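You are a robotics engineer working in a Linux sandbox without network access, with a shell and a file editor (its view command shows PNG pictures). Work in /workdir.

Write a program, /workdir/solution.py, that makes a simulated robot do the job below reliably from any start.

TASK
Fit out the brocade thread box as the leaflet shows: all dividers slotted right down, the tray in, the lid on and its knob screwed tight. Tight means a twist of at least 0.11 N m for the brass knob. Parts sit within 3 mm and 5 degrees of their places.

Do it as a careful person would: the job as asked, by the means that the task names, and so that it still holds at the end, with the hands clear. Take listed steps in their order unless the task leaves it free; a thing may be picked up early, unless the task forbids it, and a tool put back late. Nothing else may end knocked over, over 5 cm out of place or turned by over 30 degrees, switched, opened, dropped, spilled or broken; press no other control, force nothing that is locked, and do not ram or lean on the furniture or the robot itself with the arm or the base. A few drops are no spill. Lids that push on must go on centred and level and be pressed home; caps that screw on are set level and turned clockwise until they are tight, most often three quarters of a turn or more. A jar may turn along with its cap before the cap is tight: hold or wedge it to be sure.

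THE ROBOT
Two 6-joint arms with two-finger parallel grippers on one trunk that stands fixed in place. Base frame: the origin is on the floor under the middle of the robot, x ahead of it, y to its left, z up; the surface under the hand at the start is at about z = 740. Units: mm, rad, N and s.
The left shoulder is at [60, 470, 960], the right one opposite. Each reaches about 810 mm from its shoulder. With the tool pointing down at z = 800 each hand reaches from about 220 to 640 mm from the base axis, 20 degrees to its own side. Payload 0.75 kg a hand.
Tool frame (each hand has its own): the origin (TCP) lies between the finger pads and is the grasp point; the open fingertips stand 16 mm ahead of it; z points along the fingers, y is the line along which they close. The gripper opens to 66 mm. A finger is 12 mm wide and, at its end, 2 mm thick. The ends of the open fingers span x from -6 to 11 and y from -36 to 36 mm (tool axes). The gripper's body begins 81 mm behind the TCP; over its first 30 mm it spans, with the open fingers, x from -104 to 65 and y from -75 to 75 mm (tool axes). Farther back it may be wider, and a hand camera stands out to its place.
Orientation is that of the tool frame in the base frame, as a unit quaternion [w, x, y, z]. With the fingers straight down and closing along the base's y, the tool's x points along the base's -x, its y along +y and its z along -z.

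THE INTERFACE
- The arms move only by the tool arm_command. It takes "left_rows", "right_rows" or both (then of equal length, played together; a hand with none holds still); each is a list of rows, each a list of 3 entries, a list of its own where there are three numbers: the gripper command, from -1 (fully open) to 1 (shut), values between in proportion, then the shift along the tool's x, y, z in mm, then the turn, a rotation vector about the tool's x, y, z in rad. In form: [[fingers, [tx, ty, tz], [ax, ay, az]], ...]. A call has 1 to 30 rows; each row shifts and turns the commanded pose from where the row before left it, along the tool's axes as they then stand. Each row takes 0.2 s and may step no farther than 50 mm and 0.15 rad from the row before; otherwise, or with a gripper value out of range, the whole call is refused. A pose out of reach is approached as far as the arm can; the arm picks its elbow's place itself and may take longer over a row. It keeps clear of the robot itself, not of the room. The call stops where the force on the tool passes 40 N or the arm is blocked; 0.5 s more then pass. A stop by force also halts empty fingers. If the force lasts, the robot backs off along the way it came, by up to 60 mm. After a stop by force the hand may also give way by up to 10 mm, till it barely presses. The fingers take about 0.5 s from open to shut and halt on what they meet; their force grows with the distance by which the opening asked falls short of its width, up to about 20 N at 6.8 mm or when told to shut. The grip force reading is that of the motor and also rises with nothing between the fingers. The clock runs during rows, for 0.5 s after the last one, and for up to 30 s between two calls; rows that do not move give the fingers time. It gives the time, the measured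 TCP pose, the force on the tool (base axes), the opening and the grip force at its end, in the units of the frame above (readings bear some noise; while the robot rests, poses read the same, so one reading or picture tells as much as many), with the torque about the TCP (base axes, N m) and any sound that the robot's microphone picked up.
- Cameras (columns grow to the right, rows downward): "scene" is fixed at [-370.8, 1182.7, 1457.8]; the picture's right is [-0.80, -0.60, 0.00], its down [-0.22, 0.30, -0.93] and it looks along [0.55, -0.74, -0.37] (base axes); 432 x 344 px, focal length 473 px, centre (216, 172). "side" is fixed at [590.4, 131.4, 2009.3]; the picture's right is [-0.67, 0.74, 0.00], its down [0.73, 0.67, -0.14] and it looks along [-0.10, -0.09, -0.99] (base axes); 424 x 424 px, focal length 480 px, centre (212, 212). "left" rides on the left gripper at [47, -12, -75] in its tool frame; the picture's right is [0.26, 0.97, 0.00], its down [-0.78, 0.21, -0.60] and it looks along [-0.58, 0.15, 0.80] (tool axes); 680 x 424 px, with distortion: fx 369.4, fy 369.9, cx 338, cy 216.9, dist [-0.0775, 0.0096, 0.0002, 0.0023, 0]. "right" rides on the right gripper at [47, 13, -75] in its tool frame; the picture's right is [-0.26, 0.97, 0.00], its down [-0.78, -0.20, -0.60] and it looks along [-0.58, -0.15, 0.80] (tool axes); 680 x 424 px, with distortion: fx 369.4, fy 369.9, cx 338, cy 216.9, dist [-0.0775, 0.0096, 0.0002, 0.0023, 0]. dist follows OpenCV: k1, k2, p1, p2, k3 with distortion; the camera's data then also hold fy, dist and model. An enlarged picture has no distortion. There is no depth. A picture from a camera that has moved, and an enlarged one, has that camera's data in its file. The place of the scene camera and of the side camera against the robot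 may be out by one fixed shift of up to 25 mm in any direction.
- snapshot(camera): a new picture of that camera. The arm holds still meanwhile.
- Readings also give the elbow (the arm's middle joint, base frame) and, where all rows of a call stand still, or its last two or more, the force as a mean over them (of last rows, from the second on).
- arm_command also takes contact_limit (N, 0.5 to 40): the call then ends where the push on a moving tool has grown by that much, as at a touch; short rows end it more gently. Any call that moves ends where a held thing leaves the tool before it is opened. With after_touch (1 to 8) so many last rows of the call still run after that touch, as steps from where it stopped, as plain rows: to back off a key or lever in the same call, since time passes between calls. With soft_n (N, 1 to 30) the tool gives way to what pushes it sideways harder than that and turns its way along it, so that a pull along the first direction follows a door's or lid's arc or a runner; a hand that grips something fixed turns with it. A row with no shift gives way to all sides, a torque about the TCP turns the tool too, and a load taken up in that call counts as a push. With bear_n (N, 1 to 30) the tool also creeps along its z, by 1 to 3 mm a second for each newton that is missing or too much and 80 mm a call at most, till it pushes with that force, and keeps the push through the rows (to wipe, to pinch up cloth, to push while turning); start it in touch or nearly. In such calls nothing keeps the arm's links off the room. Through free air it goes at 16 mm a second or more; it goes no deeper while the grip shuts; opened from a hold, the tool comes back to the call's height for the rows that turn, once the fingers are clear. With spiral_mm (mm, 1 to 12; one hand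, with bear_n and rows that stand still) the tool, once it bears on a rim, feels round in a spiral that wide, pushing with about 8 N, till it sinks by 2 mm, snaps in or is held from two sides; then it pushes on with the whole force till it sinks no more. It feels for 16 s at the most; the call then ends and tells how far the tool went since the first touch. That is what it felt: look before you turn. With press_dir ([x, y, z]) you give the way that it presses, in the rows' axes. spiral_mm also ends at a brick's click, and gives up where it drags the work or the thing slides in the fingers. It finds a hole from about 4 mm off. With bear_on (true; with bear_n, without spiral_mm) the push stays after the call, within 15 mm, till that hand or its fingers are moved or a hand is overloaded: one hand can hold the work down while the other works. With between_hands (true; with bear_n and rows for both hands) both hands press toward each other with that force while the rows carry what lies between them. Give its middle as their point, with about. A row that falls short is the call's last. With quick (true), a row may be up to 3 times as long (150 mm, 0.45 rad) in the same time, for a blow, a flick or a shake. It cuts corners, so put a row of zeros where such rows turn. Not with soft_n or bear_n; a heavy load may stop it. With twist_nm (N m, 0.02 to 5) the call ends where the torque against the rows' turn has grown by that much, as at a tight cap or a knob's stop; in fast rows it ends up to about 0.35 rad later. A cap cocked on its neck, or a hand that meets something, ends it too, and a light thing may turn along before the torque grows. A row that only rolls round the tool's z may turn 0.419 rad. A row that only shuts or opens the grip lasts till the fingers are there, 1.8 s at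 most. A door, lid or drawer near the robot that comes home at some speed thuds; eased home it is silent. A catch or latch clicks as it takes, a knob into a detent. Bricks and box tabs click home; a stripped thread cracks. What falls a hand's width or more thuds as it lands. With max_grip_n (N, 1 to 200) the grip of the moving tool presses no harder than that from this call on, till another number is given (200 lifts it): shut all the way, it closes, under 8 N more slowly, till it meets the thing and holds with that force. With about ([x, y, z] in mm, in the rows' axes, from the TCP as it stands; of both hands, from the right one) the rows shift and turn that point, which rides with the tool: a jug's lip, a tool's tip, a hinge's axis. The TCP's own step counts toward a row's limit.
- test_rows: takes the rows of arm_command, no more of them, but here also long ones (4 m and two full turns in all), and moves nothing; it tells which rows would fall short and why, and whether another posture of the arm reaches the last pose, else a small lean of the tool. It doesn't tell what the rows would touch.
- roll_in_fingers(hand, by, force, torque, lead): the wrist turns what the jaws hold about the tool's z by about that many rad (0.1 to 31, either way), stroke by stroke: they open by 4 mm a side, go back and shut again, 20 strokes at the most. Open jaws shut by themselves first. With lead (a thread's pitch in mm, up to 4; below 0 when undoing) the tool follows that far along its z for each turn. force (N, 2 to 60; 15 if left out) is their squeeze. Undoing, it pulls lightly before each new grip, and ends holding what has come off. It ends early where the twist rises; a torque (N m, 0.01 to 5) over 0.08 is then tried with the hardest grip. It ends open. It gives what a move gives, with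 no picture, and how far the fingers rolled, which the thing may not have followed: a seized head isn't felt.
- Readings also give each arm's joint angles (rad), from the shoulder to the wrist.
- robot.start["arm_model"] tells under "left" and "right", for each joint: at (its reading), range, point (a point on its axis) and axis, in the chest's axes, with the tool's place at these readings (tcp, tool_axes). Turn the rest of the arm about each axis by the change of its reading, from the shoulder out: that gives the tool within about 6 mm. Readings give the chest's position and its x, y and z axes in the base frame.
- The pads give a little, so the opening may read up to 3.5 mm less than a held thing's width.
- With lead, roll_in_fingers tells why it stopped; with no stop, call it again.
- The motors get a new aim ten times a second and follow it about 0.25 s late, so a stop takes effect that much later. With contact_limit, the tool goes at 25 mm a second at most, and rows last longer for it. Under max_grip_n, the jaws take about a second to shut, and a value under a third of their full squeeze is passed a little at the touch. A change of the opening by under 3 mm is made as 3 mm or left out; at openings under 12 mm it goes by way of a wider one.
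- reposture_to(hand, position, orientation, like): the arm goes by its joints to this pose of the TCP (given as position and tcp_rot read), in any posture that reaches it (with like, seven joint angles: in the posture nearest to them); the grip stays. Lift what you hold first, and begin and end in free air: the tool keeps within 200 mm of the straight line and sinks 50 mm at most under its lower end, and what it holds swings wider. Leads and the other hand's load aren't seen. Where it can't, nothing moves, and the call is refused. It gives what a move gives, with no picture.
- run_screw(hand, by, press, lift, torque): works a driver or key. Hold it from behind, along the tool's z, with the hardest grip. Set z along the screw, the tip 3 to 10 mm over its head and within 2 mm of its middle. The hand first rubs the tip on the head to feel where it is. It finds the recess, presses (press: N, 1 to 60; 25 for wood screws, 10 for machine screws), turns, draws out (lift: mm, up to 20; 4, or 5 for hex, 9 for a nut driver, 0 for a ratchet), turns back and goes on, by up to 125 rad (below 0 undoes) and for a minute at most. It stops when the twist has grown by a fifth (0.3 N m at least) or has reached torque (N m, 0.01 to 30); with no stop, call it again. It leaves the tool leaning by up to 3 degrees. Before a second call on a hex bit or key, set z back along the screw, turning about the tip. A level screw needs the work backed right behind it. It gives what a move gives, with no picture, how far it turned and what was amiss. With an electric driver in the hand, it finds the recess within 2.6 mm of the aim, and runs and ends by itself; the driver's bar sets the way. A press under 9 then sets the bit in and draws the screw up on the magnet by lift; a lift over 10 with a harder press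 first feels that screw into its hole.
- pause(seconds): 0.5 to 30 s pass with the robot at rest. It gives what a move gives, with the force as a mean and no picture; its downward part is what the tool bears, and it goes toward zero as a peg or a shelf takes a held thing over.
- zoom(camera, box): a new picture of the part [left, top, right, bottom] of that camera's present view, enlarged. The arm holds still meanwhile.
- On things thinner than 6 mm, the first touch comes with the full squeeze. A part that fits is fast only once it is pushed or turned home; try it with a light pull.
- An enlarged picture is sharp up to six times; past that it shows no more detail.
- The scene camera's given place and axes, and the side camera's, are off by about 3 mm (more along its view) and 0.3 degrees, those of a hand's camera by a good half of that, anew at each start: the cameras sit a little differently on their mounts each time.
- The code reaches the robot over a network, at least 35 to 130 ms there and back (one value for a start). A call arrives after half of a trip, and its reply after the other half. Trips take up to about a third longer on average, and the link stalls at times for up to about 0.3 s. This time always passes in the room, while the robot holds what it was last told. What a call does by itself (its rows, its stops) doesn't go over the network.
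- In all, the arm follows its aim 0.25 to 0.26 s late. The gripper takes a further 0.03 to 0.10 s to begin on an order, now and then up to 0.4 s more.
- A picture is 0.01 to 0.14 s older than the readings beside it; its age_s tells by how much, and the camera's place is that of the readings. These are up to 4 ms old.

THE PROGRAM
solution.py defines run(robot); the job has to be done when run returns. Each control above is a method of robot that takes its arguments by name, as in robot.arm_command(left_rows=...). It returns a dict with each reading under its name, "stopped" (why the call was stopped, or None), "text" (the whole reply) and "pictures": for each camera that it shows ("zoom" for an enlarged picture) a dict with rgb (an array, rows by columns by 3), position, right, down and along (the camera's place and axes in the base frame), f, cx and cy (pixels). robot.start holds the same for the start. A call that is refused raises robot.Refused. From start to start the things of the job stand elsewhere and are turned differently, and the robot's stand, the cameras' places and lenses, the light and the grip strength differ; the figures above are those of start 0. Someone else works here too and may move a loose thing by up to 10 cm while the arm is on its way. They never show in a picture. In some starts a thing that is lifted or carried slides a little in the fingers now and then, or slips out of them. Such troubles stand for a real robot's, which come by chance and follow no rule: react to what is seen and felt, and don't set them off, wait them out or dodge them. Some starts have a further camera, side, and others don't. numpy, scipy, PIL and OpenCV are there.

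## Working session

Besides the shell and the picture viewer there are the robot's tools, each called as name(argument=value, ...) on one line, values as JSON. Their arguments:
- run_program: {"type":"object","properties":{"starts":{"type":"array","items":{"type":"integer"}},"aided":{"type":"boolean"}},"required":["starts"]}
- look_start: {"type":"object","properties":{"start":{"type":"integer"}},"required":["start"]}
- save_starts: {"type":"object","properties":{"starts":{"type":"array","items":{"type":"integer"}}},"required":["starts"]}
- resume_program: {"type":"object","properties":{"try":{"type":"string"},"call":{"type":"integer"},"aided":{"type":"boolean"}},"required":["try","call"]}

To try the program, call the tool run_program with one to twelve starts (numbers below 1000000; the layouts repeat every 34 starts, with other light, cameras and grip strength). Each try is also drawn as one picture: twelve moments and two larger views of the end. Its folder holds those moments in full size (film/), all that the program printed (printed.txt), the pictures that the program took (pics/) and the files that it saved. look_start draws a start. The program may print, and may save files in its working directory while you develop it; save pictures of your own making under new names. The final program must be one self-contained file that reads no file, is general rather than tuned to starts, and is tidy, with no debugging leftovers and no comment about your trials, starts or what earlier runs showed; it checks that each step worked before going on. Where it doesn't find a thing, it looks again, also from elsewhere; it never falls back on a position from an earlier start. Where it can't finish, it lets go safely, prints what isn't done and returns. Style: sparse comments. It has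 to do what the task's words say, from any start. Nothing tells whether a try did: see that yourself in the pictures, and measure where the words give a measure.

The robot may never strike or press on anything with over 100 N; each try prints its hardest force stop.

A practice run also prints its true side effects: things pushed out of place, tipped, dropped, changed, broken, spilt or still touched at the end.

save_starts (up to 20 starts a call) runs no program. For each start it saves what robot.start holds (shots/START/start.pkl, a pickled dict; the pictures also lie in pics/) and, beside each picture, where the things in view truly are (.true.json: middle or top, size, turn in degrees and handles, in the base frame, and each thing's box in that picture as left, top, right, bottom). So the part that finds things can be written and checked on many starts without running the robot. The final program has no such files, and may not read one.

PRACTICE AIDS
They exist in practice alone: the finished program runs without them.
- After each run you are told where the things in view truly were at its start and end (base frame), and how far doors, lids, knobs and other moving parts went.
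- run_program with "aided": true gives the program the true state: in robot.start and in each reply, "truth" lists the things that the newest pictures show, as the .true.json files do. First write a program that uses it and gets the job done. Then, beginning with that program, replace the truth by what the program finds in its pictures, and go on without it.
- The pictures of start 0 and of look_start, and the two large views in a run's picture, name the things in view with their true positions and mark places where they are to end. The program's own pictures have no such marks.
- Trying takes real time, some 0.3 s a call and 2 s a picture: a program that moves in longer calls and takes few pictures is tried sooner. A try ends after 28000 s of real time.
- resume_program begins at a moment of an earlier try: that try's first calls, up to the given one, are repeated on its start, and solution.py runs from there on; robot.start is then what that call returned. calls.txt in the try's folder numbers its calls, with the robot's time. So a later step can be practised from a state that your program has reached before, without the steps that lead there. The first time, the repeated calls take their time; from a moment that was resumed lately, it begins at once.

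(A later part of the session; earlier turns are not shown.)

```bash
cd /workdir && ls && wc -l src/*.py && cat src/a_geom.py src/b_shapes.py
```

```text
__pycache__
begin.py
exp.py
exp2.py
exp3.py
exp4.py
exp5.py
exp6.py
exp7.py
exp8.py
exp9.py
exp_close.py
exp_cycle.py
exp_cycle2.py
exp_cycle3.py
exp_drop.py
exp_fin.py
exp_jerk.py
exp_kdrop.py
exp_knob.py
exp_low.py
exp_peek.py
exp_rec.py
exp_right.py
exp_slip.py
final_a.py
lib0.py
mk.sh
mkfinal.sh
pics
runs
shots
solution.py
src
src_v1
src_v10
src_v11
src_v2
src_v3
src_v4
src_v5
src_v6
src_v7
src_v8
src_v9
src_v9_keep
start0
tail.py
tools
   113 src/a_geom.py
   197 src/b_shapes.py
   313 src/c_vision.py
   293 src/d_arm.py
   336 src/e_cell.py
   549 src/f_hands.py
   418 src/g_job.py
  2219 total
"""Fits out the brocade thread box: dividers, tray, lid and knob, in the leaflet's order."""
from copy import copy
from functools import cache
from itertools import islice, product

import cv2
import numpy as np
from scipy.optimize import least_squares, linear_sum_assignment
from scipy.spatial.transform import Rotation

UP = np.array([0., 0., 1.])
HANDS = ('left', 'right')


# ---------------------------------------------------------------- geometry

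def unit(v):
    v = np.asarray(v, float)
    return v / np.maximum(np.linalg.norm(v, axis=-1, keepdims=True), 1e-9)


def wrap(angle, period=2 * np.pi):
    return (angle + period / 2) % period - period / 2


def rot(v):
    return cv2.Rodrigues(np.asarray(v, float))[0]


def rotvec(R):
    return Rotation.from_matrix(R).as_rotvec()


def square(axes):
    """The rotation whose columns are nearest to these three axes."""
    u, _, v = np.linalg.svd(np.array(axes, float).T)
    return u @ v


def pose(p=(0, 0, 0), R=None):
    T = np.eye(4)
    T[:3, 3] = p
    if R is not None:
        T[:3, :3] = R
    return T


def shifted(T, shifts):
    poses = np.tile(T, (len(shifts), 1, 1))
    poses[:, :3, 3] += shifts
    return poses


def about(point, turn):
    return pose(point, rot(turn)) @ pose(-np.asarray(point, float))


def turned(p, yaw):
    return pose(p, rot([0, 0, yaw]))


def inv(T):
    return pose(-T[:3, :3].T @ T[:3, 3], T[:3, :3].T)


def apply(T, P):
    return np.asarray(P, float) @ T[:3, :3].T + T[:3, 3]


def yaw_of(T):
    return np.arctan2(T[1, 0], T[0, 0])


def nudge(T, d):
    """T shifted by d[:3] and turned by d[3:], both in its own axes."""
    return T @ pose(d[:3], rot(d[3:]))


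def offset(A, B):
    """The d for which nudge(A, d) is B."""
    D = inv(A) @ B
    return np.r_[D[:3, 3], rotvec(D[:3, :3])]


def raised(T, dz):
    return pose((0, 0, dz)) @ T


def backed(T, distance):
    return T @ pose((0, 0, -distance))


def between(A, B, s):
    R = A[:3, :3]
    return pose(A[:3, 3] + s * (B[:3, 3] - A[:3, 3]), R @ rot(s * rotvec(R.T @ B[:3, :3])))


def pointing(yaw, lean=0., tip=0.):
    """Tool axes for fingers that point down and lean toward yaw; tip leans them along their closing line."""
    return rot([0, 0, yaw]) @ np.diag([-1., 1., -1.]) @ rot([0, -lean, 0]) @ rot([tip, 0, 0])


def spread(mm, deg):
    """Covariance of a pose from its standard deviations."""
    return np.diag(np.r_[np.ones(3) * mm, np.radians(np.ones(3) * deg)] ** 2)


def carried(cov, M):
    """The covariance of T @ M, given that of T."""
    A = np.zeros((6, 6))
    A[:3, :3] = A[3:, 3:] = M[:3, :3].T
    A[:3, 3:] = M[:3, :3].T @ np.cross(np.eye(3), M[:3, 3]).T
    return A @ cov @ A.T


# ---------------------------------------------------------------- the parts

BOX = np.array([200., 140., 78.])
WALL, FLOOR, LEDGE, LINER = 5., 4., 44., 5.
TRAY = np.array([188., 128., 26.])
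TRAY_WALL, TRAY_FLOOR, SPINE_TOP = 3., 3., 25.
CARD, SLOT, MOUTH, CORNER = 3., 3.8, 2.5, 4.
LID, PLUG, STUD = np.array([206., 146., 10.]), 6., 10.
KNOB, NECK = (26., 18.), 6.
# The tilts in degrees at which the knob can come to rest.
KNOB_RESTS = {'knob': 0, 'tipped knob': 48, 'sideways knob': 90, 'upturned knob': 180}
RAIL, RAILS_AT, RACK_SLOTS = (12., 320., 12.), (-38., 38.), np.arange(-140., 141., 40.)
LONG_AT, CROSS_AT = (-21.5, 21.5), (-47., 0., 47.)
SPOKES = np.array([rot([0, 0, np.pi * i / 12])[:, 0] for i in range(24)])
# The knob's neck and head, each a stack of rings.
KNOB_BODY = [np.vstack([r * SPOKES + z * UP for r, z in rings])
             for rings in (((8.1, 0), (8.1, 4)), ((8.1, 4), (13, 5.8), (13, 16.2), (7, 17.5), (0, 18)))]
BRIGHT = unit([1, 1, 1])
HUES = {'long': unit([1, -.7, -.3]), 'cross': unit([-1, .6, .4]), 'low': unit([.7, .3, -1]), 'tray': unit([-1, 0, 1]),
        'knob': unit([.8, .2, -1])}


class Shape:
    """Edges of a part as points, each with the two faces that meet there, and the blocks that hide them."""

    def __init__(self, hue=None, creases=.5, dark=False):
        self.hue, self.creases, self.dark, self.rows, self.blocks = hue, creases, dark, [], []

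    def edge(self, a, b, n1, n2, convex=True, key=None, step=4., weight=1., tinted=True):
        a, b, n1, n2 = (np.array(v, float) for v in (a, b, n1, n2))
        t = unit(b - a)
        into = unit(np.cross(n1, t))
        into *= np.sign(into @ n2) * (-1 if convex else 1)
        n = max(1, int(np.linalg.norm(b - a) / step + .47))
        key = np.zeros(3) if key is None else key
        hue = self.hue if tinted and self.hue is not None else np.zeros(3)
        for s in (np.arange(n) + .5) / n:
            self.rows.append(np.r_[a + s * (b - a), t, n1, n2, into, key, hue, weight])

    def ring(self, hx, hy, z, n1, outward, **more):
        for sx, sy in ((1, 0), (-1, 0), (0, 1), (0, -1)):
            c, d = np.array([sx * hx, sy * hy, z]), np.array([abs(sy) * hx, abs(sx) * hy, 0])
            self.edge(c - d, c + d, n1, (sx * outward, sy * outward, 0), **more)

    def posts(self, hx, hy, z0, z1, convex=True, **more):
        s = 1 if convex else -1
        for sx in (-1, 1):
            for sy in (-1, 1):
                self.edge((sx * hx, sy * hy, z0), (sx * hx, sy * hy, z1), (s * sx, 0, 0), (0, s * sy, 0), convex, **more)

    def drum(self, r, z0, z1):
        for a, b, c in zip(SPOKES, np.roll(SPOKES, -1, 0), np.roll(SPOKES, -2, 0)):
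            self.edge(r * a + z1 * UP, r * b + z1 * UP, UP, unit(a + b))
            self.edge(r * a + z0 * UP, r * b + z0 * UP, -UP, unit(a + b), weight=.5)
            self.edge(r * b + z0 * UP, r * b + z1 * UP, unit(a + b), unit(b + c), step=2.)
        self.block((-.7 * r, -.7 * r, z0), (.7 * r, .7 * r, z1))

    def block(self, lo, hi):
        self.blocks.append(np.sort([lo, hi], axis=0))

    def shell(self, size, wall, floor):
        hx, hy, h = size[0] / 2, size[1] / 2, size[2]
        self.block((-hx, -hy, 0), (hx, hy, floor))
        for s in (-1, 1):
            self.block((s * hx, -hy, 0), (s * (hx - wall), hy, h))
            self.block((-hx, s * hy, 0), (hx, s * (hy - wall), h))

    def card(self, length, z0, z1, slots, depth, corner):
        """An upright card along x; slots are cut from above if depth > 0, else from below."""
        h = length / 2

        def side(z, d):
            line = [(-h + corner, z)]
            for x in slots if d else ():
                m = np.sign(d) * MOUTH
                line += [(x - SLOT / 2 - MOUTH, z), (x - SLOT / 2, z - m), (x - SLOT / 2, z - d),
                         (x + SLOT / 2, z - d), (x + SLOT / 2, z - m), (x + SLOT / 2 + MOUTH, z)]
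            return line + [(h - corner, z)]
        loop = (side(z0, min(depth, 0)) + [(h, z0 + corner), (h, z1 - corner)]
                + side(z1, max(depth, 0))[::-1] + [(-h, z1 - corner), (-h, z0 + corner)])
        for (xa, za), (xb, zb) in zip(loop, loop[1:] + loop[:1]):
            if np.hypot(xb - xa, zb - za) < 4.5:
                continue
            n = unit([zb - za, 0, xa - xb])
            for s in (-1, 1):
                y = s * CARD / 2
                self.edge((xa, y, za), (xb, y, zb), n, (0, s, 0), key=BRIGHT if n[2] > .9 else None,
                          step=4. if abs(n[2]) > .9 else 2.5)
        self.block((-h, -CARD / 2, z0), (h, CARD / 2, z1))

    def done(self):
        r = np.array(self.rows)
        self.points, self.tangents, self.n1, self.n2, self.into, self.keys, self.hues = np.split(r[:, :21], 7, axis=1)
        self.weights = r[:, 21]
        self.blocks = np.array(self.blocks, float)
        lo, hi = self.points.min(0), self.points.max(0)
        self.corners = np.array([(x, y, z) for x in (lo[0], hi[0]) for y in (lo[1], hi[1]) for z in (lo[2], hi[2])])
        self.middle = (lo + hi) / 2
        return self


def box_shape():
    s = Shape()
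    hx, hy, h = BOX[0] / 2, BOX[1] / 2, BOX[2]
    ix, iy = hx - WALL, hy - WALL
    s.ring(hx, hy, h, UP, 1, key=BRIGHT, step=5.)
    s.ring(ix, iy, h, UP, -1, key=BRIGHT, step=5.)
    s.ring(hx, hy, 0, -UP, 1, step=10., weight=.5)
    s.posts(hx, hy, 0, h, step=8.)
    s.shell(BOX, WALL, FLOOR)
    for e in (-1, 1):
        x = e * (ix - LINER)
        cuts = (-iy - SLOT / 2,) + LONG_AT + (iy + SLOT / 2,)
        for a, b in zip(cuts, cuts[1:]):
            s.edge((x, a + 5, LEDGE), (x, b - 5, LEDGE), UP, (-e, 0, 0), key=BRIGHT, step=6.)
            s.edge((e * ix, a + 5, LEDGE), (e * ix, b - 5, LEDGE), UP, (-e, 0, 0), False, key=BRIGHT, step=6.)
            s.block((x, a + SLOT / 2, 0), (e * ix, b - SLOT / 2, LEDGE))
        for y in LONG_AT:
            for d in (-1, 1):
                s.edge((x, y + d * SLOT / 2, FLOOR + 6), (x, y + d * SLOT / 2, LEDGE - 4), (-e, 0, 0), (0, -d, 0), step=5.)
    return s.done()


def tray_shape():
    s = Shape(HUES['tray'])
    hx, hy, h = TRAY[0] / 2, TRAY[1] / 2, TRAY[2]
    s.ring(hx, hy, h, UP, 1, key=BRIGHT, step=5.)
    s.ring(hx - TRAY_WALL, hy - TRAY_WALL, h, UP, -1, key=BRIGHT, step=5.)
    s.ring(hx - TRAY_WALL, hy - TRAY_WALL, TRAY_FLOOR, UP, -1, convex=False, key=BRIGHT, step=8., weight=.7)
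    s.ring(hx, hy, 0, -UP, 1, step=8., weight=.7, tinted=False)
    s.posts(hx, hy, 0, h, tinted=False)
    s.shell(TRAY, TRAY_WALL, TRAY_FLOOR)
    s.card(TRAY[0] - 2 * TRAY_WALL, TRAY_FLOOR, SPINE_TOP, CROSS_AT, 11., CORNER)
    return s.done()


def lid_shape():
    s = Shape(-BRIGHT, creases=0., dark=True)
    hx, hy = LID[:2] / 2 - .2
    s.ring(hx, hy, LID[2], UP, 1, step=5.)
    s.ring(hx, hy, PLUG, -UP, 1, step=5., weight=.3)
    s.block((-hx, -hy, PLUG), (hx, hy, LID[2]))
    return s.done()


def knob_shape():
    s = Shape(HUES['knob'], creases=0.)
    s.drum(KNOB[0] / 2 + .3, NECK, KNOB[1] - 1.7)
    return s.done()


def toppled(tilt):
    """The knob's pose at that tilt, in a level frame on the ground under the middle of its head."""
    T = pose(R=rot([0, np.radians(tilt), 0])) @ pose((0, 0, -(NECK + KNOB[1]) / 2))
    return raised(T, -apply(T, np.vstack(KNOB_BODY))[:, 2].min())


def rack_shape():
    s = Shape(-BRIGHT)
    ends = np.r_[-RAIL[1] / 2, np.repeat(RACK_SLOTS, 2) + np.tile([-2, 2], len(RACK_SLOTS)), RAIL[1] / 2]
    w, h = RAIL[0] / 2, RAIL[2]
    for x, (a, b) in product(RAILS_AT, ends.reshape(-1, 2)):
        for e, y in ((-1, a), (1, b)):
            s.edge((x + e * w, a, h), (x + e * w, b, h), UP, (e, 0, 0), key=BRIGHT, step=7.)
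            s.edge((x + e * w, a, 0), (x + e * w, b, 0), -UP, (e, 0, 0), step=12., weight=.4)
            if abs(y) == RAIL[1] / 2:
                s.edge((x - w, y, h), (x + w, y, h), UP, (0, e, 0), key=BRIGHT, step=2.)
        s.block((x - w, a, 0), (x + w, b, h))
    return s.done()


def fingers_shape():
    """The outline of the open fingertips as their own hand's camera sees it, in the tool's frame."""
    s = Shape(-BRIGHT)
    for e in (-1, 1):
        s.edge((8, 33 * e, 15.85), (0, 33 * e, 15.9), (0, -e, 0), UP, step=.7)
        s.edge((8.65, 35 * e, 14), (15.45, 50 * e, -20), (1, 0, .3), (-.5, e, .5), step=2.4)
    s.block((-6, -36, 0), (-5, -35, 1))
    return s.done()


def divider_shape(kind):
    s = Shape(HUES[kind])
    length, height, slots, depth = DIVIDERS[kind]
    s.card(length, 0., height, slots, depth, CORNER)
    return s.done()


DIVIDERS = {'long': (189., 40., CROSS_AT, 20.), 'cross': (129., 40., LONG_AT, -20.), 'low': (121., 22., (0.,), -11.)}
SHAPES = {'fingers': fingers_shape(), 'box': box_shape(), 'tray': tray_shape(), 'lid': lid_shape(), 'knob': knob_shape(),
          'rack': rack_shape(), **{kind: divider_shape(kind) for kind in DIVIDERS}}

# The solid parts of a hand that holds something thin, in the tool's frame.
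GRIPPER = np.array([[(-9, -9, -8), (11, 9, 17)], [(-16, -22, -40), (20, 22, -8)], [(-22, -35, -60), (24, 35, -40)],
                    [(-28, -45, -81), (30, 45, -60)], [(-104, -75, -220), (65, 75, -81)]], float)
```

```bash
cd /workdir && cat src/c_vision.py
```

```text
# ---------------------------------------------------------------- vision

# What the left hand's fingers cover of its own camera's view, at unit distance; the right hand is its mirror image.
OPEN_FINGERS = ([(-1.1, -.28), (-.29, -.35), (-.28, -.2), (-.74, .7), (-1.1, .7)],
                [(.3, -.19), (1.1, .2), (1.1, .7), (.4, .7), (.25, -.08)])
SHUT_FINGERS = ([(.02, -.26), (-.62, -.14), (-.78, .3), (-1., .7), (1.1, .7), (.86, .1), (.48, .03)],)


class View:
    """A picture with its camera's pose T; hidden marks the pixels that the hand's own fingers cover."""

    def __init__(self, pic):
        self.rgb = np.asarray(pic['rgb'], np.float32)
        self.h, self.w = self.rgb.shape[:2]
        self.f = np.array([pic['f'], pic.get('fy', pic['f'])], float)
        self.c = np.array([pic['cx'], pic['cy']], float) - .5
        self.dist = np.array(pic.get('dist', np.zeros(5)), float)
        self.T = pose(pic['position'], square([pic['right'], pic['down'], pic['along']]))
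        self.hidden = np.zeros((self.h, self.w), np.uint8)
        self.smooth = cv2.GaussianBlur(self.rgb, (0, 0), .7)
        self.light = np.percentile(self.rgb[::4, ::4].mean(2), 85)
        self.maps = {}

    def hide_fingers(self, hand, opening):
        for outline in (OPEN_FINGERS if opening > 8 else ()) + (SHUT_FINGERS if opening < 60 else ()):
            corners = np.array(outline) * [100 if hand == 'left' else -100, 100]
            cv2.fillPoly(self.hidden, [np.int32(self.pixels(np.c_[corners, np.full(len(corners), 100.)]))], 1)

    def pixels(self, C):
        """Pixels of points given in the camera's frame."""
        n = np.clip(C[..., :2] / np.maximum(C[..., 2:], 1.), -1.8, 1.8)
        if self.dist.any():
            k1, k2, p1, p2, k3 = self.dist
            x, y = n[..., 0], n[..., 1]
            r = x * x + y * y
            n = np.stack([x * k + 2 * p1 * x * y + p2 * (r + 2 * x * x), y * k + p1 * (r + 2 * y * y) + 2 * p2 * x * y], -1)
        return n * self.f + self.c

    def project(self, P):
        return self.pixels(apply(inv(self.T), P))

    def on_plane(self, uv, z):
        K = np.array([[self.f[0], 0, self.c[0]], [0, self.f[1], self.c[1]], [0, 0, 1]])
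        n = cv2.undistortPoints(np.asarray(uv, float).reshape(-1, 1, 2), K, self.dist)[:, 0]
        d = np.c_[n, np.ones(len(n))] @ self.T[:3, :3].T
        return self.T[:3, 3] + d * ((z - self.T[2, 3]) / np.minimum(d[:, 2:], -1e-3))

    def clear(self, uv, margin=3):
        x, y = np.round(uv[..., 0]).astype(int), np.round(uv[..., 1]).astype(int)
        ok = (x >= margin) & (x < self.w - margin) & (y >= margin) & (y < self.h - margin)
        return ok & (self.hidden[np.clip(y, 0, self.h - 1), np.clip(x, 0, self.w - 1)] == 0)


def blocked(eye, P, blocks, slack=.4):
    """Which of the points P lie behind one of the blocks, seen from eye."""
    d = eye - P
    d = np.where(np.abs(d) < 1e-9, 1e-9, d)[:, None]
    a, b = (blocks[:, 0] + slack - P[:, None]) / d, (blocks[:, 1] - slack - P[:, None]) / d
    near, far = np.minimum(a, b).max(2), np.maximum(a, b).min(2)
    return ((near < far) & (far > 0) & (near < 1)).any(1)


def showing(shape, eye):
    """Which of a shape's edge points show from an eye in its frame, and how squarely their two faces look at it."""
    look = unit(eye - shape.points)
    c1, c2 = (shape.n1 * look).sum(1), (shape.n2 * look).sum(1)
    ok = (np.maximum(c1, c2) > 0) & (np.abs((shape.tangents * look).sum(1)) < .97)
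    if not shape.creases:
        ok &= np.minimum(c1, c2) <= 0
    return ok & ~blocked(eye, shape.points, shape.blocks), c1, c2


class Edges:
    """The edge points of a shape at pose T that a view should show; others are (blocks, pose) that may hide them."""

    def __init__(self, view, shape, T, others=()):
        ok, c1, c2 = showing(shape, apply(inv(T), view.T[:3, 3]))
        M = inv(view.T) @ T
        C = apply(M, shape.points)
        ok &= (C[:, 2] > 20) & view.clear(view.pixels(C))
        for blocks, U in others:
            ok &= ~blocked(apply(inv(U), view.T[:3, 3]), apply(inv(U) @ T, shape.points), blocks)
        P, c1, c2 = shape.points[ok], c1[ok], c2[ok]
        self.view, self.points, self.weights, self.dark = view, P, shape.weights[ok], shape.dark

        def px(Q):
            return view.pixels(apply(M, Q))
        self.uv = px(P)
        self.along = unit(px(P + .1 * shape.tangents[ok]) - self.uv)
        normal = self.along[:, ::-1] * [1, -1]
        # Normals point toward the first face if it shows, else toward the part.
        toward = np.where((c1 > 0)[:, None], shape.into[ok], -shape.n1[ok])
        self.normal = normal * np.where((normal * (px(P + .1 * toward) - self.uv)).sum(1) < 0, -1, 1)[:, None]
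        crease = (c1 > 0) & (c2 > 0)
        self.keys = np.where(crease[:, None], shape.keys[ok], shape.hues[ok])
        self.weights = self.weights * np.where(crease & ~shape.keys[ok].any(1), shape.creases, 1.)
        moves = [np.broadcast_to(e, P.shape) for e in np.eye(3)] + [np.cross(e, P) for e in np.eye(3)]
        self.J = np.stack([((px(P + 1e-3 * m) - self.uv) * self.normal).sum(1) * 1e3 for m in moves], 1)

    def profiles(self, reach):
        """Edge strength along each normal, -reach to reach pixels: on a scale up to 1, and as plain slope."""
        steps = np.arange(-reach - 1, reach + 2)
        at = (self.uv[:, None] + steps[:, None] * self.normal[:, None]).astype(np.float32)
        line = 0
        for k in (-3, -1.5, 0, 1.5, 3):
            m = at + (k * self.along[:, None]).astype(np.float32)
            line = line + cv2.remap(self.view.smooth, m[..., 0], m[..., 1], cv2.INTER_LINEAR, borderMode=cv2.BORDER_REPLICATE) / 5
        slope = line[:, 2:] - line[:, :-2]
        g = slope / (line[:, 1:-1] + 25)
        size = np.linalg.norm(g, axis=2)
        lean = (g * self.keys[:, None]).sum(2)
        size = np.where(self.keys.any(1)[:, None], np.clip(4 * lean, 0, size), size)
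        size *= self.view.clear(at[:, 1:-1], 1)
        strength = size ** 2 / (size ** 2 + .12 ** 2)
        if self.dark:
            # A glint or the pattern on a dark part has more dark beyond it; its outline has not.
            gray = np.pad(line.mean(2), ((0, 0), (3, 0)), 'edge')
            beyond = np.minimum(np.minimum(gray[:, :-5], gray[:, 1:-4]), gray[:, 2:-3])
            strength *= np.clip(beyond / self.view.light * 3 - .8, 0, 1)
        return strength, np.linalg.norm(slope, axis=2) * (size > .06)


class Fit:
    def __init__(self, T, cov, score=0., count=0, shown=0):
        self.T, self.cov, self.score, self.count, self.shown = T, cov, score, count, shown

    def good(self, score=.5, count=40):
        return self.score >= score and self.count >= count


def peaks(slope):
    """Local maxima of the profiles, with their fractional offsets."""
    a, b, c = slope[:, :-2], slope[:, 1:-1], slope[:, 2:]
    top = (b > a) & (b >= c) & (b > 0)
    fraction = np.clip(.5 * (a - c) / np.minimum(a - 2 * b + c, -1e-6), -.5, .5)
    return np.pad(top, ((0, 0), (1, 1))), np.pad(fraction, ((0, 0), (1, 1)))


def vote(sets, centre, cov, rng):
    """The pose step, drawn from about centre, that puts most edge points on edges."""
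    J = np.vstack([e.J for e in sets])
    w = np.concatenate([e.weights for e in sets])
    reach = int(np.clip(np.percentile(np.abs(J @ centre) + 3 * np.sqrt(((J @ cov) * J).sum(1)), 90), 5, 70))
    got = [e.profiles(reach) for e in sets]
    marks = np.pad(np.vstack([s * peaks(p)[0] for s, p in got]), ((0, 0), (12, 12)))
    rows, info = np.arange(len(J)), np.linalg.inv(cov)
    mean, now = centre, cov
    for _ in range(9):
        blur = float(np.clip(.35 * np.median(np.sqrt(((J @ now) * J).sum(1))), .9, 5))
        field = marks.copy()
        for k in range(1, int(2.5 * blur) + 1):
            near = np.exp(-.5 * (k / blur) ** 2) * marks
            field[:, k:] = np.maximum(field[:, k:], near[:, :-k])
            field[:, :-k] = np.maximum(field[:, :-k], near[:, k:])
        D = mean + rng.standard_normal((700, 6)) @ np.linalg.cholesky(now).T
        at = np.clip(np.rint(D @ J.T).astype(int) + reach + 12, 0, field.shape[1] - 1)
        score = field[rows, at] @ w / w.sum() - .002 * (((D - centre) @ info) * (D - centre)).sum(1)
        best = D[np.argsort(-score)[:35]]
        mean, now = best.mean(0), 1.3 * np.cov(best.T) + .05 * now
    return mean


def fit(views, shape, T0, cov, others=(), tries=2):
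    """Fits a shape's pose to the views, given that it lies at T0 with that covariance."""
    rng = np.random.default_rng(0)
    best, info = Fit(T0, cov), np.linalg.inv(cov)

    def edges(T):
        sets = [Edges(v, shape, T, others) for v in views]
        return [e for e in sets if len(e.uv)]
    for _ in range(tries):
        T = T0
        for scale in (1., .15):
            sets = edges(T)
            if sum(len(e.uv) for e in sets) < 12:
                return best
            T = nudge(T, vote(sets, np.zeros(6), cov * scale, rng))
        result = None
        for gate in (3., 2., 1.5, 1.2, 1.2):
            sets = edges(T)
            if not sets:
                break
            J = np.vstack([e.J for e in sets])
            w = np.concatenate([e.weights for e in sets])
            strength, slope = (np.vstack(x) for x in zip(*[e.profiles(5) for e in sets]))
            top, frac = peaks(slope)
            where = np.arange(-5, 6) + frac
            scale = np.concatenate([np.full(len(e.uv), np.clip(e.view.f[0] / 900, 1, 1.6)) for e in sets])[:, None]
            merit = top * strength * np.exp(-.5 * (where / (gate * scale)) ** 2)
            rows, k = np.arange(len(J)), merit.argmax(1)
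            miss, merit = where[rows, k], merit[rows, k]
            W = w * merit / 1.5 ** 2
            H = (J.T * W) @ J + info
            T = nudge(T, np.linalg.solve(H, J.T @ (W * miss) + info @ offset(T, T0)))
            result = Fit(T, np.linalg.inv(H), float(w @ merit / w.sum()), int((merit > .3).sum()), len(merit))
        if result and result.score > best.score:
            best = result
        if best.score > .75:
            break
    return best


def edge_maps(view, slack):
    """Edge strength in eight directions, widened by slack pixels."""
    if slack not in view.maps:
        log = np.log(view.smooth + 25)
        gx, gy = cv2.Sobel(log, -1, 1, 0) / 4, cv2.Sobel(log, -1, 0, 1) / 4
        full = np.sqrt((gx * gx + gy * gy).sum(2)) + 1e-6
        maps = []
        for a in np.arange(8) * np.pi / 8:
            g = np.linalg.norm(gx * np.float32(np.cos(a)) + gy * np.float32(np.sin(a)), axis=2)
            m = (g * g / (g * g + .15 ** 2) * (g > .95 * full) * (view.hidden == 0)).astype(np.float32)
            m = cv2.dilate(cv2.blur(m, (3, 3)), np.ones((slack, slack), np.uint8))
            m = cv2.GaussianBlur(m, (0, 0), slack / 3)
            maps.append(m - .7 * cv2.blur(m, (8 * slack, 8 * slack)))
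        view.maps[slack] = np.array(maps)
    return view.maps[slack]


def sweep(view, shape, spots, turns, slack, lie=np.eye(4)):
    """The poses, among the spots and turns, at which the shape's edges best meet the picture's; best first."""
    spots = spots[view.clear(view.project(spots + shape.middle), -60)]
    tiles = np.floor(spots[:, :2] / 130) @ [1, 100]
    maps, found = edge_maps(view, slack), []
    for tile, turn in product(np.unique(tiles), turns):
        shifts = spots[tiles == tile]
        T = turned(shifts.mean(0), turn) @ lie
        keep = np.flatnonzero(showing(shape, apply(inv(T), view.T[:3, 3]))[0])
        keep = keep[::max(1, len(keep) // 80)]
        P, w = apply(T, shape.points[keep]), shape.weights[keep]
        d = view.project(P + shape.tangents[keep] @ T[:3, :3].T) - view.project(P)
        way = np.rint(np.arctan2(d[:, 0], -d[:, 1]) * 8 / np.pi).astype(int) % 8
        uv = view.project(P + (shifts - shifts.mean(0))[:, None])
        x, y = np.clip(np.rint(uv), 0, [view.w - 1, view.h - 1]).astype(int).transpose(2, 0, 1)
        score = (maps[way, y, x] * view.clear(uv)) @ w / w.sum()
        found += [(score[i], shifts[i], turn) for i in np.argsort(-score)[:40 // len(turns) + 1]]
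    poses = []
    for _, p, turn in sorted(found, key=lambda f: -f[0]):
        if all(np.linalg.norm(p - T[:3, 3]) > 18 or abs(wrap(turn - yaw_of(T), np.pi)) > .2 for T in poses):
            poses.append(turned(p, turn))
            yield poses[-1] @ lie


def tint(view, shape, T):
    """How a shape at T differs from the ground around it, as the logarithm of the ratio of their colours."""
    rng = np.random.default_rng(0)
    blocks = shape.blocks[rng.integers(len(shape.blocks), size=300)]
    inner = blocks[:, 0] + (blocks[:, 1] - blocks[:, 0]) * rng.uniform(.15, .85, (300, 3))
    around = unit(rng.normal(size=(300, 3)) * [1, 1, 0]) * (np.abs(shape.corners[0, :2]).max() + rng.uniform(15, 60, (300, 1)))
    colours = []
    for P in (inner, around):
        uv = view.project(apply(T, P))
        x, y = np.rint(uv[view.clear(uv)]).astype(int).T
        if len(x) < 30:
            return np.zeros(3)
        colours.append(np.log(view.smooth[y, x] + 8))
    bright = colours[1].sum(1) >= np.percentile(colours[1].sum(1), 50)
    return np.median(colours[0], axis=0) - np.median(colours[1][bright], axis=0)


def yellowness(view):
    """Over 1.3 on brass, but for its glints, and under 1 on the brocade and the wood."""
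    log = np.log(view.smooth + 4)
    return (log[..., :2].mean(2) - log[..., 2]) * (view.hidden == 0)


def brass_patch(view, p):
    """The largest patch of brass in a close view of the point p, with its glints filled in and thin parts taken off."""
    n = int(7 * view.f[0] / np.linalg.norm(view.T[:3, 3] - p)) | 1
    disc = cv2.getStructuringElement(cv2.MORPH_ELLIPSE, (n, n))
    mask = cv2.medianBlur(np.uint8(yellowness(view) > np.interp(view.smooth[..., 0], (15, 45), (.65, 1.15))), 7)
    outlines = cv2.findContours(cv2.morphologyEx(mask, cv2.MORPH_CLOSE, disc), cv2.RETR_EXTERNAL, cv2.CHAIN_APPROX_NONE)[0]
    mask = cv2.drawContours(np.zeros_like(mask), sorted(outlines, key=cv2.contourArea)[-1:], -1, 1, -1)
    return cv2.morphologyEx(mask, cv2.MORPH_OPEN, disc)


def cover(view, patch, T, tilt):
    """How well a knob at that tilt covers a patch once its level frame T is moved onto it, and that frame."""
    def figure():
        mask = np.zeros_like(patch)
        for piece in KNOB_BODY:
            cv2.fillConvexPoly(mask, cv2.convexHull(np.int32(view.project(apply(T @ toppled(tilt), piece)).round())), 1)
        return mask
    for _ in range(2):
        moments = [cv2.moments(mask, True) for mask in (figure(), patch)]
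        if not all(m['m00'] for m in moments):
            return 0., T
        a, b = view.on_plane([(m['m10'] / m['m00'], m['m01'] / m['m00']) for m in moments], T[2, 3] + KNOB[1] / 2)
        T = pose(b - a) @ T
    mask = figure()
    return (mask & patch).sum() / (mask | patch).sum(), T


def bore(view, p):
    """How much darker than all around it the darkest hole near p is, as the logarithm of their ratio."""
    spots = p + np.array([(x, y, 0) for x, y in product(range(-4, 5), repeat=2)])
    uv = view.project(spots[:, None, None] + np.array([1.5 * SPOKES, 5.2 * SPOKES]))
    x, y = np.clip(np.rint(uv), 0, [view.w - 1, view.h - 1]).astype(int).transpose(3, 2, 1, 0)
    hole, around = np.log(view.smooth[y, x, 0] + 8).transpose(1, 0, 2)
    return (around.min(0) - hole.max(0)).max()


def slotted(view, kind, T):
    """How much a divider at T differs in colour from its own face where its slots should be."""
    _, height, slots, depth = DIVIDERS[kind]
    P = np.array([(x, 0, height * (depth > 0) - depth * s) for x in slots for s in np.linspace(.3, .8, 6)])
    uv = view.project(apply(T, [P, P + (8, 0, 0), P - (8, 0, 0)]))
    x, y = np.clip(np.rint(uv), 0, [view.w - 1, view.h - 1]).astype(int).transpose(2, 0, 1)
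    slot, *beside = np.log(view.smooth[y, x] + 8)
    return np.linalg.norm(slot - beside, axis=2).min(0).mean()
```

```bash
cd /workdir && cat src/d_arm.py
```

```text
# ---------------------------------------------------------------- the arms

JOINTS = [0, 1, 3, 4, 5, 6]
FRICTION = np.array([3, 15, -10, 5, 6, 3]) * 1e-3
REACH, HAND, OPEN, WRIST, TOUCH = 597., 200., 66., 2.8, 6.
# Likely size of the unknowns: six joint offsets, four joints' bend under weight, the camera's shift and turn.
ERRORS = np.r_[np.radians([.7, .7, .9, 2., 1.3, 3.5, .4, .4, .4, .4]), .4, .4, .4, np.radians([.2, .2, .2])]


class Trouble(Exception):
    """A step didn't work."""


class Lost(Trouble):
    """A part isn't where it was thought to be."""


class Slipped(Lost):
    """A part has left the fingers."""


class Arm:
    """Poses are true ones: the readings corrected by the errors that calibration finds."""

    def __init__(self, robot, name):
        start, model = robot.start, robot.start['arm_model'][name]
        chest = pose(start['chest position'], square(start['chest axes']))
        self.robot, self.name = robot, name
        self.side = 1 if name == 'left' else -1
        self.zero, self.limits = (np.array(model[k], float)[JOINTS] for k in ('at', 'range'))
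        self.points = apply(chest, np.array(model['point'])[JOINTS])
        self.axes = unit(np.array(model['axis'])[JOINTS] @ chest[:3, :3].T)
        self.shoulder = self.points[1]
        self.home = chest @ pose(model['tcp'], square(model['tool_axes']))
        self.errors = np.zeros(len(ERRORS))
        self.q, self.goal, self.aim = self.zero, self.zero, self.home
        self.droop = np.zeros(6)
        self.width, self.load, self.mate, self.gentle = OPEN, None, None, False
        self.read(start)
        self.lens = View(start['pictures'][name])
        self.mount = inv(self.chain(self.q)[0]) @ self.lens.T

    def chain(self, q):
        """The tool's pose as it would be read at these joint angles, and its Jacobian."""
        R, p, J = np.eye(3), np.zeros(3), np.zeros((6, 6))
        for i, (point, axis) in enumerate(zip(self.points, self.axes)):
            J[i, :3], J[i, 3:] = R @ point + p, R @ axis
            R = R @ rot(axis * (q[i] - self.zero[i]))
            p = J[i, :3] - R @ point
        T = pose(p, R) @ self.home
        J[:, :3] = np.cross(J[:, 3:], T[:3, 3] - J[:, :3])
        return T, J.T

    def solve(self, T, q):
        for _ in range(40):
            F, J = self.chain(q)
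            miss = np.r_[T[:3, 3] - F[:3, 3], HAND * rotvec(T[:3, :3] @ F[:3, :3].T)]
            if np.abs(miss).max() < .01:
                return q
            J[3:] *= HAND
            step = np.linalg.solve(J.T @ J + 4 * np.eye(6), J.T @ miss)
            q = q + step * min(1, .4 / np.abs(step).max())
        return None

    def bend(self, q, errors=None):
        errors = self.errors if errors is None else errors
        return errors[:6] + np.r_[0, errors[6:10] * self.chain(q)[1][2, 1:5] / [500, 300, 200, 200], 0]

    def tool(self, q=None, errors=None):
        q = self.q if q is None else q
        return self.chain(q + self.bend(q, errors))[0]

    @property
    def T(self):
        return self.tool()

    def camera(self, q, errors=None):
        return nudge(self.tool(q, errors) @ self.mount, (self.errors if errors is None else errors)[10:])

    def stretch(self, T):
        """How far the wrist is from the shoulder, plus what the shoulder's limit costs when the wrist is low."""
        out = T[..., :3, 3] - HAND * T[..., :3, 2] - self.shoulder
        return np.linalg.norm(out, axis=-1) + np.clip(3 - out[..., 2] / 4.2, 0, 30)

    def wrist_bend(self, T):
        """The angle between forearm and tool; the wrist works badly when it is nearly straight."""
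        out = T[..., :3, 3] - HAND * T[..., :3, 2] - self.shoulder
        way = unit(out)
        along = np.minimum(np.linalg.norm(out, axis=-1, keepdims=True) / (REACH + 9), 1)
        forearm = along * way - np.sqrt(1 - along ** 2) * unit(UP - way * way[..., 2:])
        return np.arccos(np.clip((forearm * T[..., :3, 2]).sum(-1), -1, 1))

    def strain(self, T, lift):
        """How ill it suits the arm to be at these poses and as much above them; infinite where it can't."""
        far = np.maximum(self.stretch(T), self.stretch(raised(T, lift)))
        out = T[..., :2, 3] - self.shoulder[:2]
        twist = np.degrees(np.abs(wrap(np.arctan2(-T[..., 0, 1], T[..., 1, 1]) - np.arctan2(out[..., 1], out[..., 0]))))
        bend = self.wrist_bend(T)
        cost = np.maximum(far - 555, 0) ** 2 / 80 + twist / 16 + 25 * np.maximum(.7 - bend, 0)
        return np.where((far < REACH - 2) & (twist < 125) & (bend > .42), cost, np.inf)

    def unease(self, T):
        """The strain at poses in which the hand leans far, with what leaning across the arm's plane adds."""
        across = unit(np.cross(UP, T[..., :3, 3] - self.shoulder))
        awry = (T[..., :3, 2] * across).sum(-1) ** 2 + (1 + T[..., 2, 2]) ** 2 + np.maximum(.9 - self.wrist_bend(T), 0)
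        return self.strain(T, 0) + 40 * awry

    def joints(self, T, near=None):
        """The joint readings at which the tool is at T, or None."""
        if self.stretch(T) > REACH + 6:
            return None
        if near is None:
            out = T[:3, 3] - HAND * T[:3, 2] - self.shoulder
            way = np.arctan2(out[1], out[0])
            near = np.array([-self.side * way, .4, 1.2, 0, 1.3, self.side * wrap(np.arctan2(-T[0, 1], T[1, 1]) - way)])
        q = self.solve(T, near)
        if q is None:
            return None
        q = q - self.bend(q - self.bend(q))
        q[5] = wrap(q[5])
        fine = (q > self.limits[:, 0] + .01).all() and (q < self.limits[:, 1] - .01).all()
        return q if fine and q[2] > .2 and q[4] > .3 and abs(q[3]) < 1.9 else None

    def can(self, *poses):
        return all(self.joints(T) is not None for T in poses)

    def drawn_in(self, T, margin=8.):
        """T, moved level toward the shoulder as far as is needed to reach it."""
        inward = unit((self.shoulder - T[:3, 3] + HAND * T[:3, 2]) * [1, 1, 0])
        for _ in range(4):
            T = pose(inward * max(self.stretch(T) - REACH + margin, 0)) @ T
        return T

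    def read(self, reply):
        w, x, y, z = reply[self.name + '_tcp_rot']
        T = pose(reply[self.name + '_position'], Rotation.from_quat([x, y, z, w]).as_matrix())
        coarse = np.array(reply[self.name + '_joint angles'], float)[JOINTS]
        q = self.solve(T, coarse)
        self.q = coarse if q is None else q
        self.opening, self.force = reply[self.name + '_opening'], np.array(reply[self.name + '_force'])
        self.twist = reply[self.name + '_ft_torque'][2]

    def rebase(self):
        """Takes the present pose as the commanded one, after a call that the robot has cut short or steered itself."""
        self.goal, self.aim = self.q, self.chain(self.q)[0]

    def rows(self, rows, **options):
        grip = 1 - 2 * self.width / OPEN
        rows = [[grip, np.asarray(d[:3], float).tolist(), np.asarray(d[3:], float).tolist()] for d in rows]
        reply = self.robot.arm_command(**{self.name + '_rows': rows}, **options)
        self.read(reply)
        if self.load and not self.holds(self.load):
            self.load = None
            self.rebase()
            raise Slipped(f'a part slipped out of the {self.name} hand')
        return reply

    def holds(self, width):
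        return -min(.65 * width, 3.6) < self.opening - width < 2

    def follow(self, path, **options):
        """Runs through these joint readings, one a row. Returns why it was stopped, if it was."""
        poses = [self.aim]
        for q in path:
            A, B = poses[-1], self.chain(q - self.droop)[0]
            d = offset(A, B)
            n = int(max(np.linalg.norm(d[:3]) / 49, np.linalg.norm(d[3:]) / .148)) + 1
            poses += [between(A, B, (i + 1) / n) for i in range(n)]
        rows = [offset(A, B) for A, B in zip(poses, poses[1:])]
        self.goal, self.aim = path[-1], poses[-1]
        for i in range(0, len(rows), 30):
            stopped = self.rows(rows[i:i + 30], **options)['stopped']
            if stopped:
                self.rebase()
                return stopped
        return None

    def travel(self, *poses):
        """Goes through free air, by the joints, by way of these poses."""
        path = [self.goal]
        for T in poses:
            a, b = path[-1], self.joints(T)
            if b is None:
                raise Trouble(f'the {self.name} arm has no posture for a pose')
            marks = [self.chain(a + s * (b - a))[0] for s in np.linspace(0, 1, 9)]
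            steps = np.array([offset(A, B) for A, B in zip(marks, marks[1:])])
            shift, turn = np.linalg.norm(steps.reshape(-1, 2, 3), axis=2).max(0)
            n = int(8 * max(shift / 32, turn / .11)) + 2
            s = np.arange(1, n + 1) / n
            path += [a + t * (b - a) for t in s - np.sin(2 * np.pi * s) / 20]
        stopped = self.follow(path[1:] + path[-1:])
        if stopped:
            raise Trouble(f'the {self.name} arm was stopped: {stopped}')

    def line(self, T, pace):
        A = self.tool(self.goal)
        d = offset(A, T)
        n = int(max(np.linalg.norm(d[:3]), 200 * np.linalg.norm(d[3:])) / pace) + 1
        path = [self.goal]
        for i in range(n):
            path.append(self.joints(between(A, T, (i + 1) / n), path[-1]))
            if path[-1] is None:
                raise Trouble(f'a pose is beyond the reach of the {self.name} arm')
        return path[1:]

    def glide(self, T, pace=10., shake=1., rest=8, **options):
        """Goes straight to T. A tremble about as large as the joints' friction keeps them from lagging."""
        path = self.line(T, pace)
        sizes = np.r_[np.full(len(path), shake), np.linspace(1.2, .7, rest) * shake]
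        path += path[-1:] * rest
        sizes *= (-1) ** (np.arange(len(sizes))[::-1] // 2)
        path = [q + FRICTION * size for q, size in zip(path, sizes)] + path[-1:]
        return self.follow(path, **options)

    def settle(self, T, pace=10., within=(1., 1., 2., .5, .5, .5), tries=3, frame=None):
        """Glides to T and learns how far the joints droop there, till the frame is within so many mm and degrees.

        Returns False if the hand has come down on something."""
        frame = pose(T[:3, 3]) if frame is None else frame
        for i in range(tries):
            if self.glide(T, pace, 1.2) or self.force[2] > TOUCH:
                return False
            miss = offset(frame, self.T @ inv(T) @ frame)
            good = (np.abs(np.r_[miss[:3], np.degrees(miss[3:])]) < within).all()
            log('   settle', i, showd(miss), self.force)  #dev
            self.droop = self.droop + (self.q - self.goal) * (.25 if good else (.75, .5, .35)[min(i, 2)])
            if good:
                break
        return True

    def rub(self, force, shift=(0, 0, 0), rows=8, **options):
        """Bears straight down with that force while the tool is shifted."""
        R = self.aim[:3, :3]
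        self.rows([np.r_[R.T @ shift / rows, 0, 0, 0]] * rows, bear_n=force, press_dir=(-R[2]).tolist(), **options)
        self.rebase()

    def roll(self, angle, rate=.4, sink=0., **options):
        """Turns the tool about its own axis, clockwise for fingers that point down. Returns why it was stopped."""
        n = int(abs(angle) / rate) + 1
        stopped = self.rows([[0, 0, sink / n, 0, 0, angle / n]] * n, **options)['stopped']
        self.goal, self.aim = self.goal - np.eye(6)[5] * self.side * angle, nudge(self.aim, [0, 0, sink, 0, 0, angle])
        if stopped or 'bear_n' in options:
            self.rebase()
        return stopped

    def wind(self, angle):
        """Rolls the wrist to that angle from its middle."""
        self.roll(self.side * self.goal[5] + angle)

    def grip(self, width, gentle=False):
        options = {'max_grip_n': 5 if gentle else 200} if gentle != self.gentle else {}
        self.width, self.load, self.gentle = width, None, gentle
        self.rows([np.zeros(6)], **options)

    def look(self, points=None):
        """A picture from this hand once it has come to rest, enlarged about the points if there are any."""
        reply = self.robot.pause(seconds=.6)
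        for arm in (self, self.mate):
            arm.read(reply)
        if points is None:
            return self.view(self.robot.snapshot(camera=self.name))
        uv = self.lens.pixels(apply(inv(self.camera(self.q)), points))
        size = np.array([self.lens.w, self.lens.h])
        half = size / 2 * np.clip(((uv.max(0) - uv.min(0) + 30) / size).max(), .2, 1)
        middle = np.clip((uv.max(0) + uv.min(0)) / 2, half, size - half)
        return self.view(self.robot.zoom(camera=self.name, box=np.r_[middle - half, middle + half].tolist()))

    def view(self, reply):
        view = View(next(iter(reply['pictures'].values())))
        view.q, view.T, view.other = self.q, self.camera(self.q), self.mate.T
        view.hide_fingers(self.name, self.opening)
        return view

    def find_mount(self, views):
        """Learns from the fingertips in its pictures how the camera truly sits on the hand."""
        views = [copy(v) for v in views]
        for v in views:
            v.T, v.hidden = self.mount, np.zeros_like(v.hidden)
        found = fit(views, SHAPES['fingers'], pose(), carried(spread(2., .17), inv(self.mount)), tries=3)
        if found.good(.5):
            self.mount = inv(found.T) @ self.mount

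    def viewpoint(self, target, azimuth, elevation, distance, roll=0.):
        """The tool pose from which the camera sees the target between the fingertips; azimuth is that of the sight line."""
        R = pointing(azimuth, np.radians(67) - elevation) @ rot([self.side * .12, 0, 0])
        ray = rot([0, 0, azimuth]) @ [np.cos(elevation), 0, -np.sin(elevation)]
        R = rot(ray * roll) @ R
        return pose(target - distance * ray - R @ self.mount[:3, 3], R)

    def bearing(self, p):
        return np.arctan2(p[1] - self.shoulder[1], p[0] - self.shoulder[0])
```

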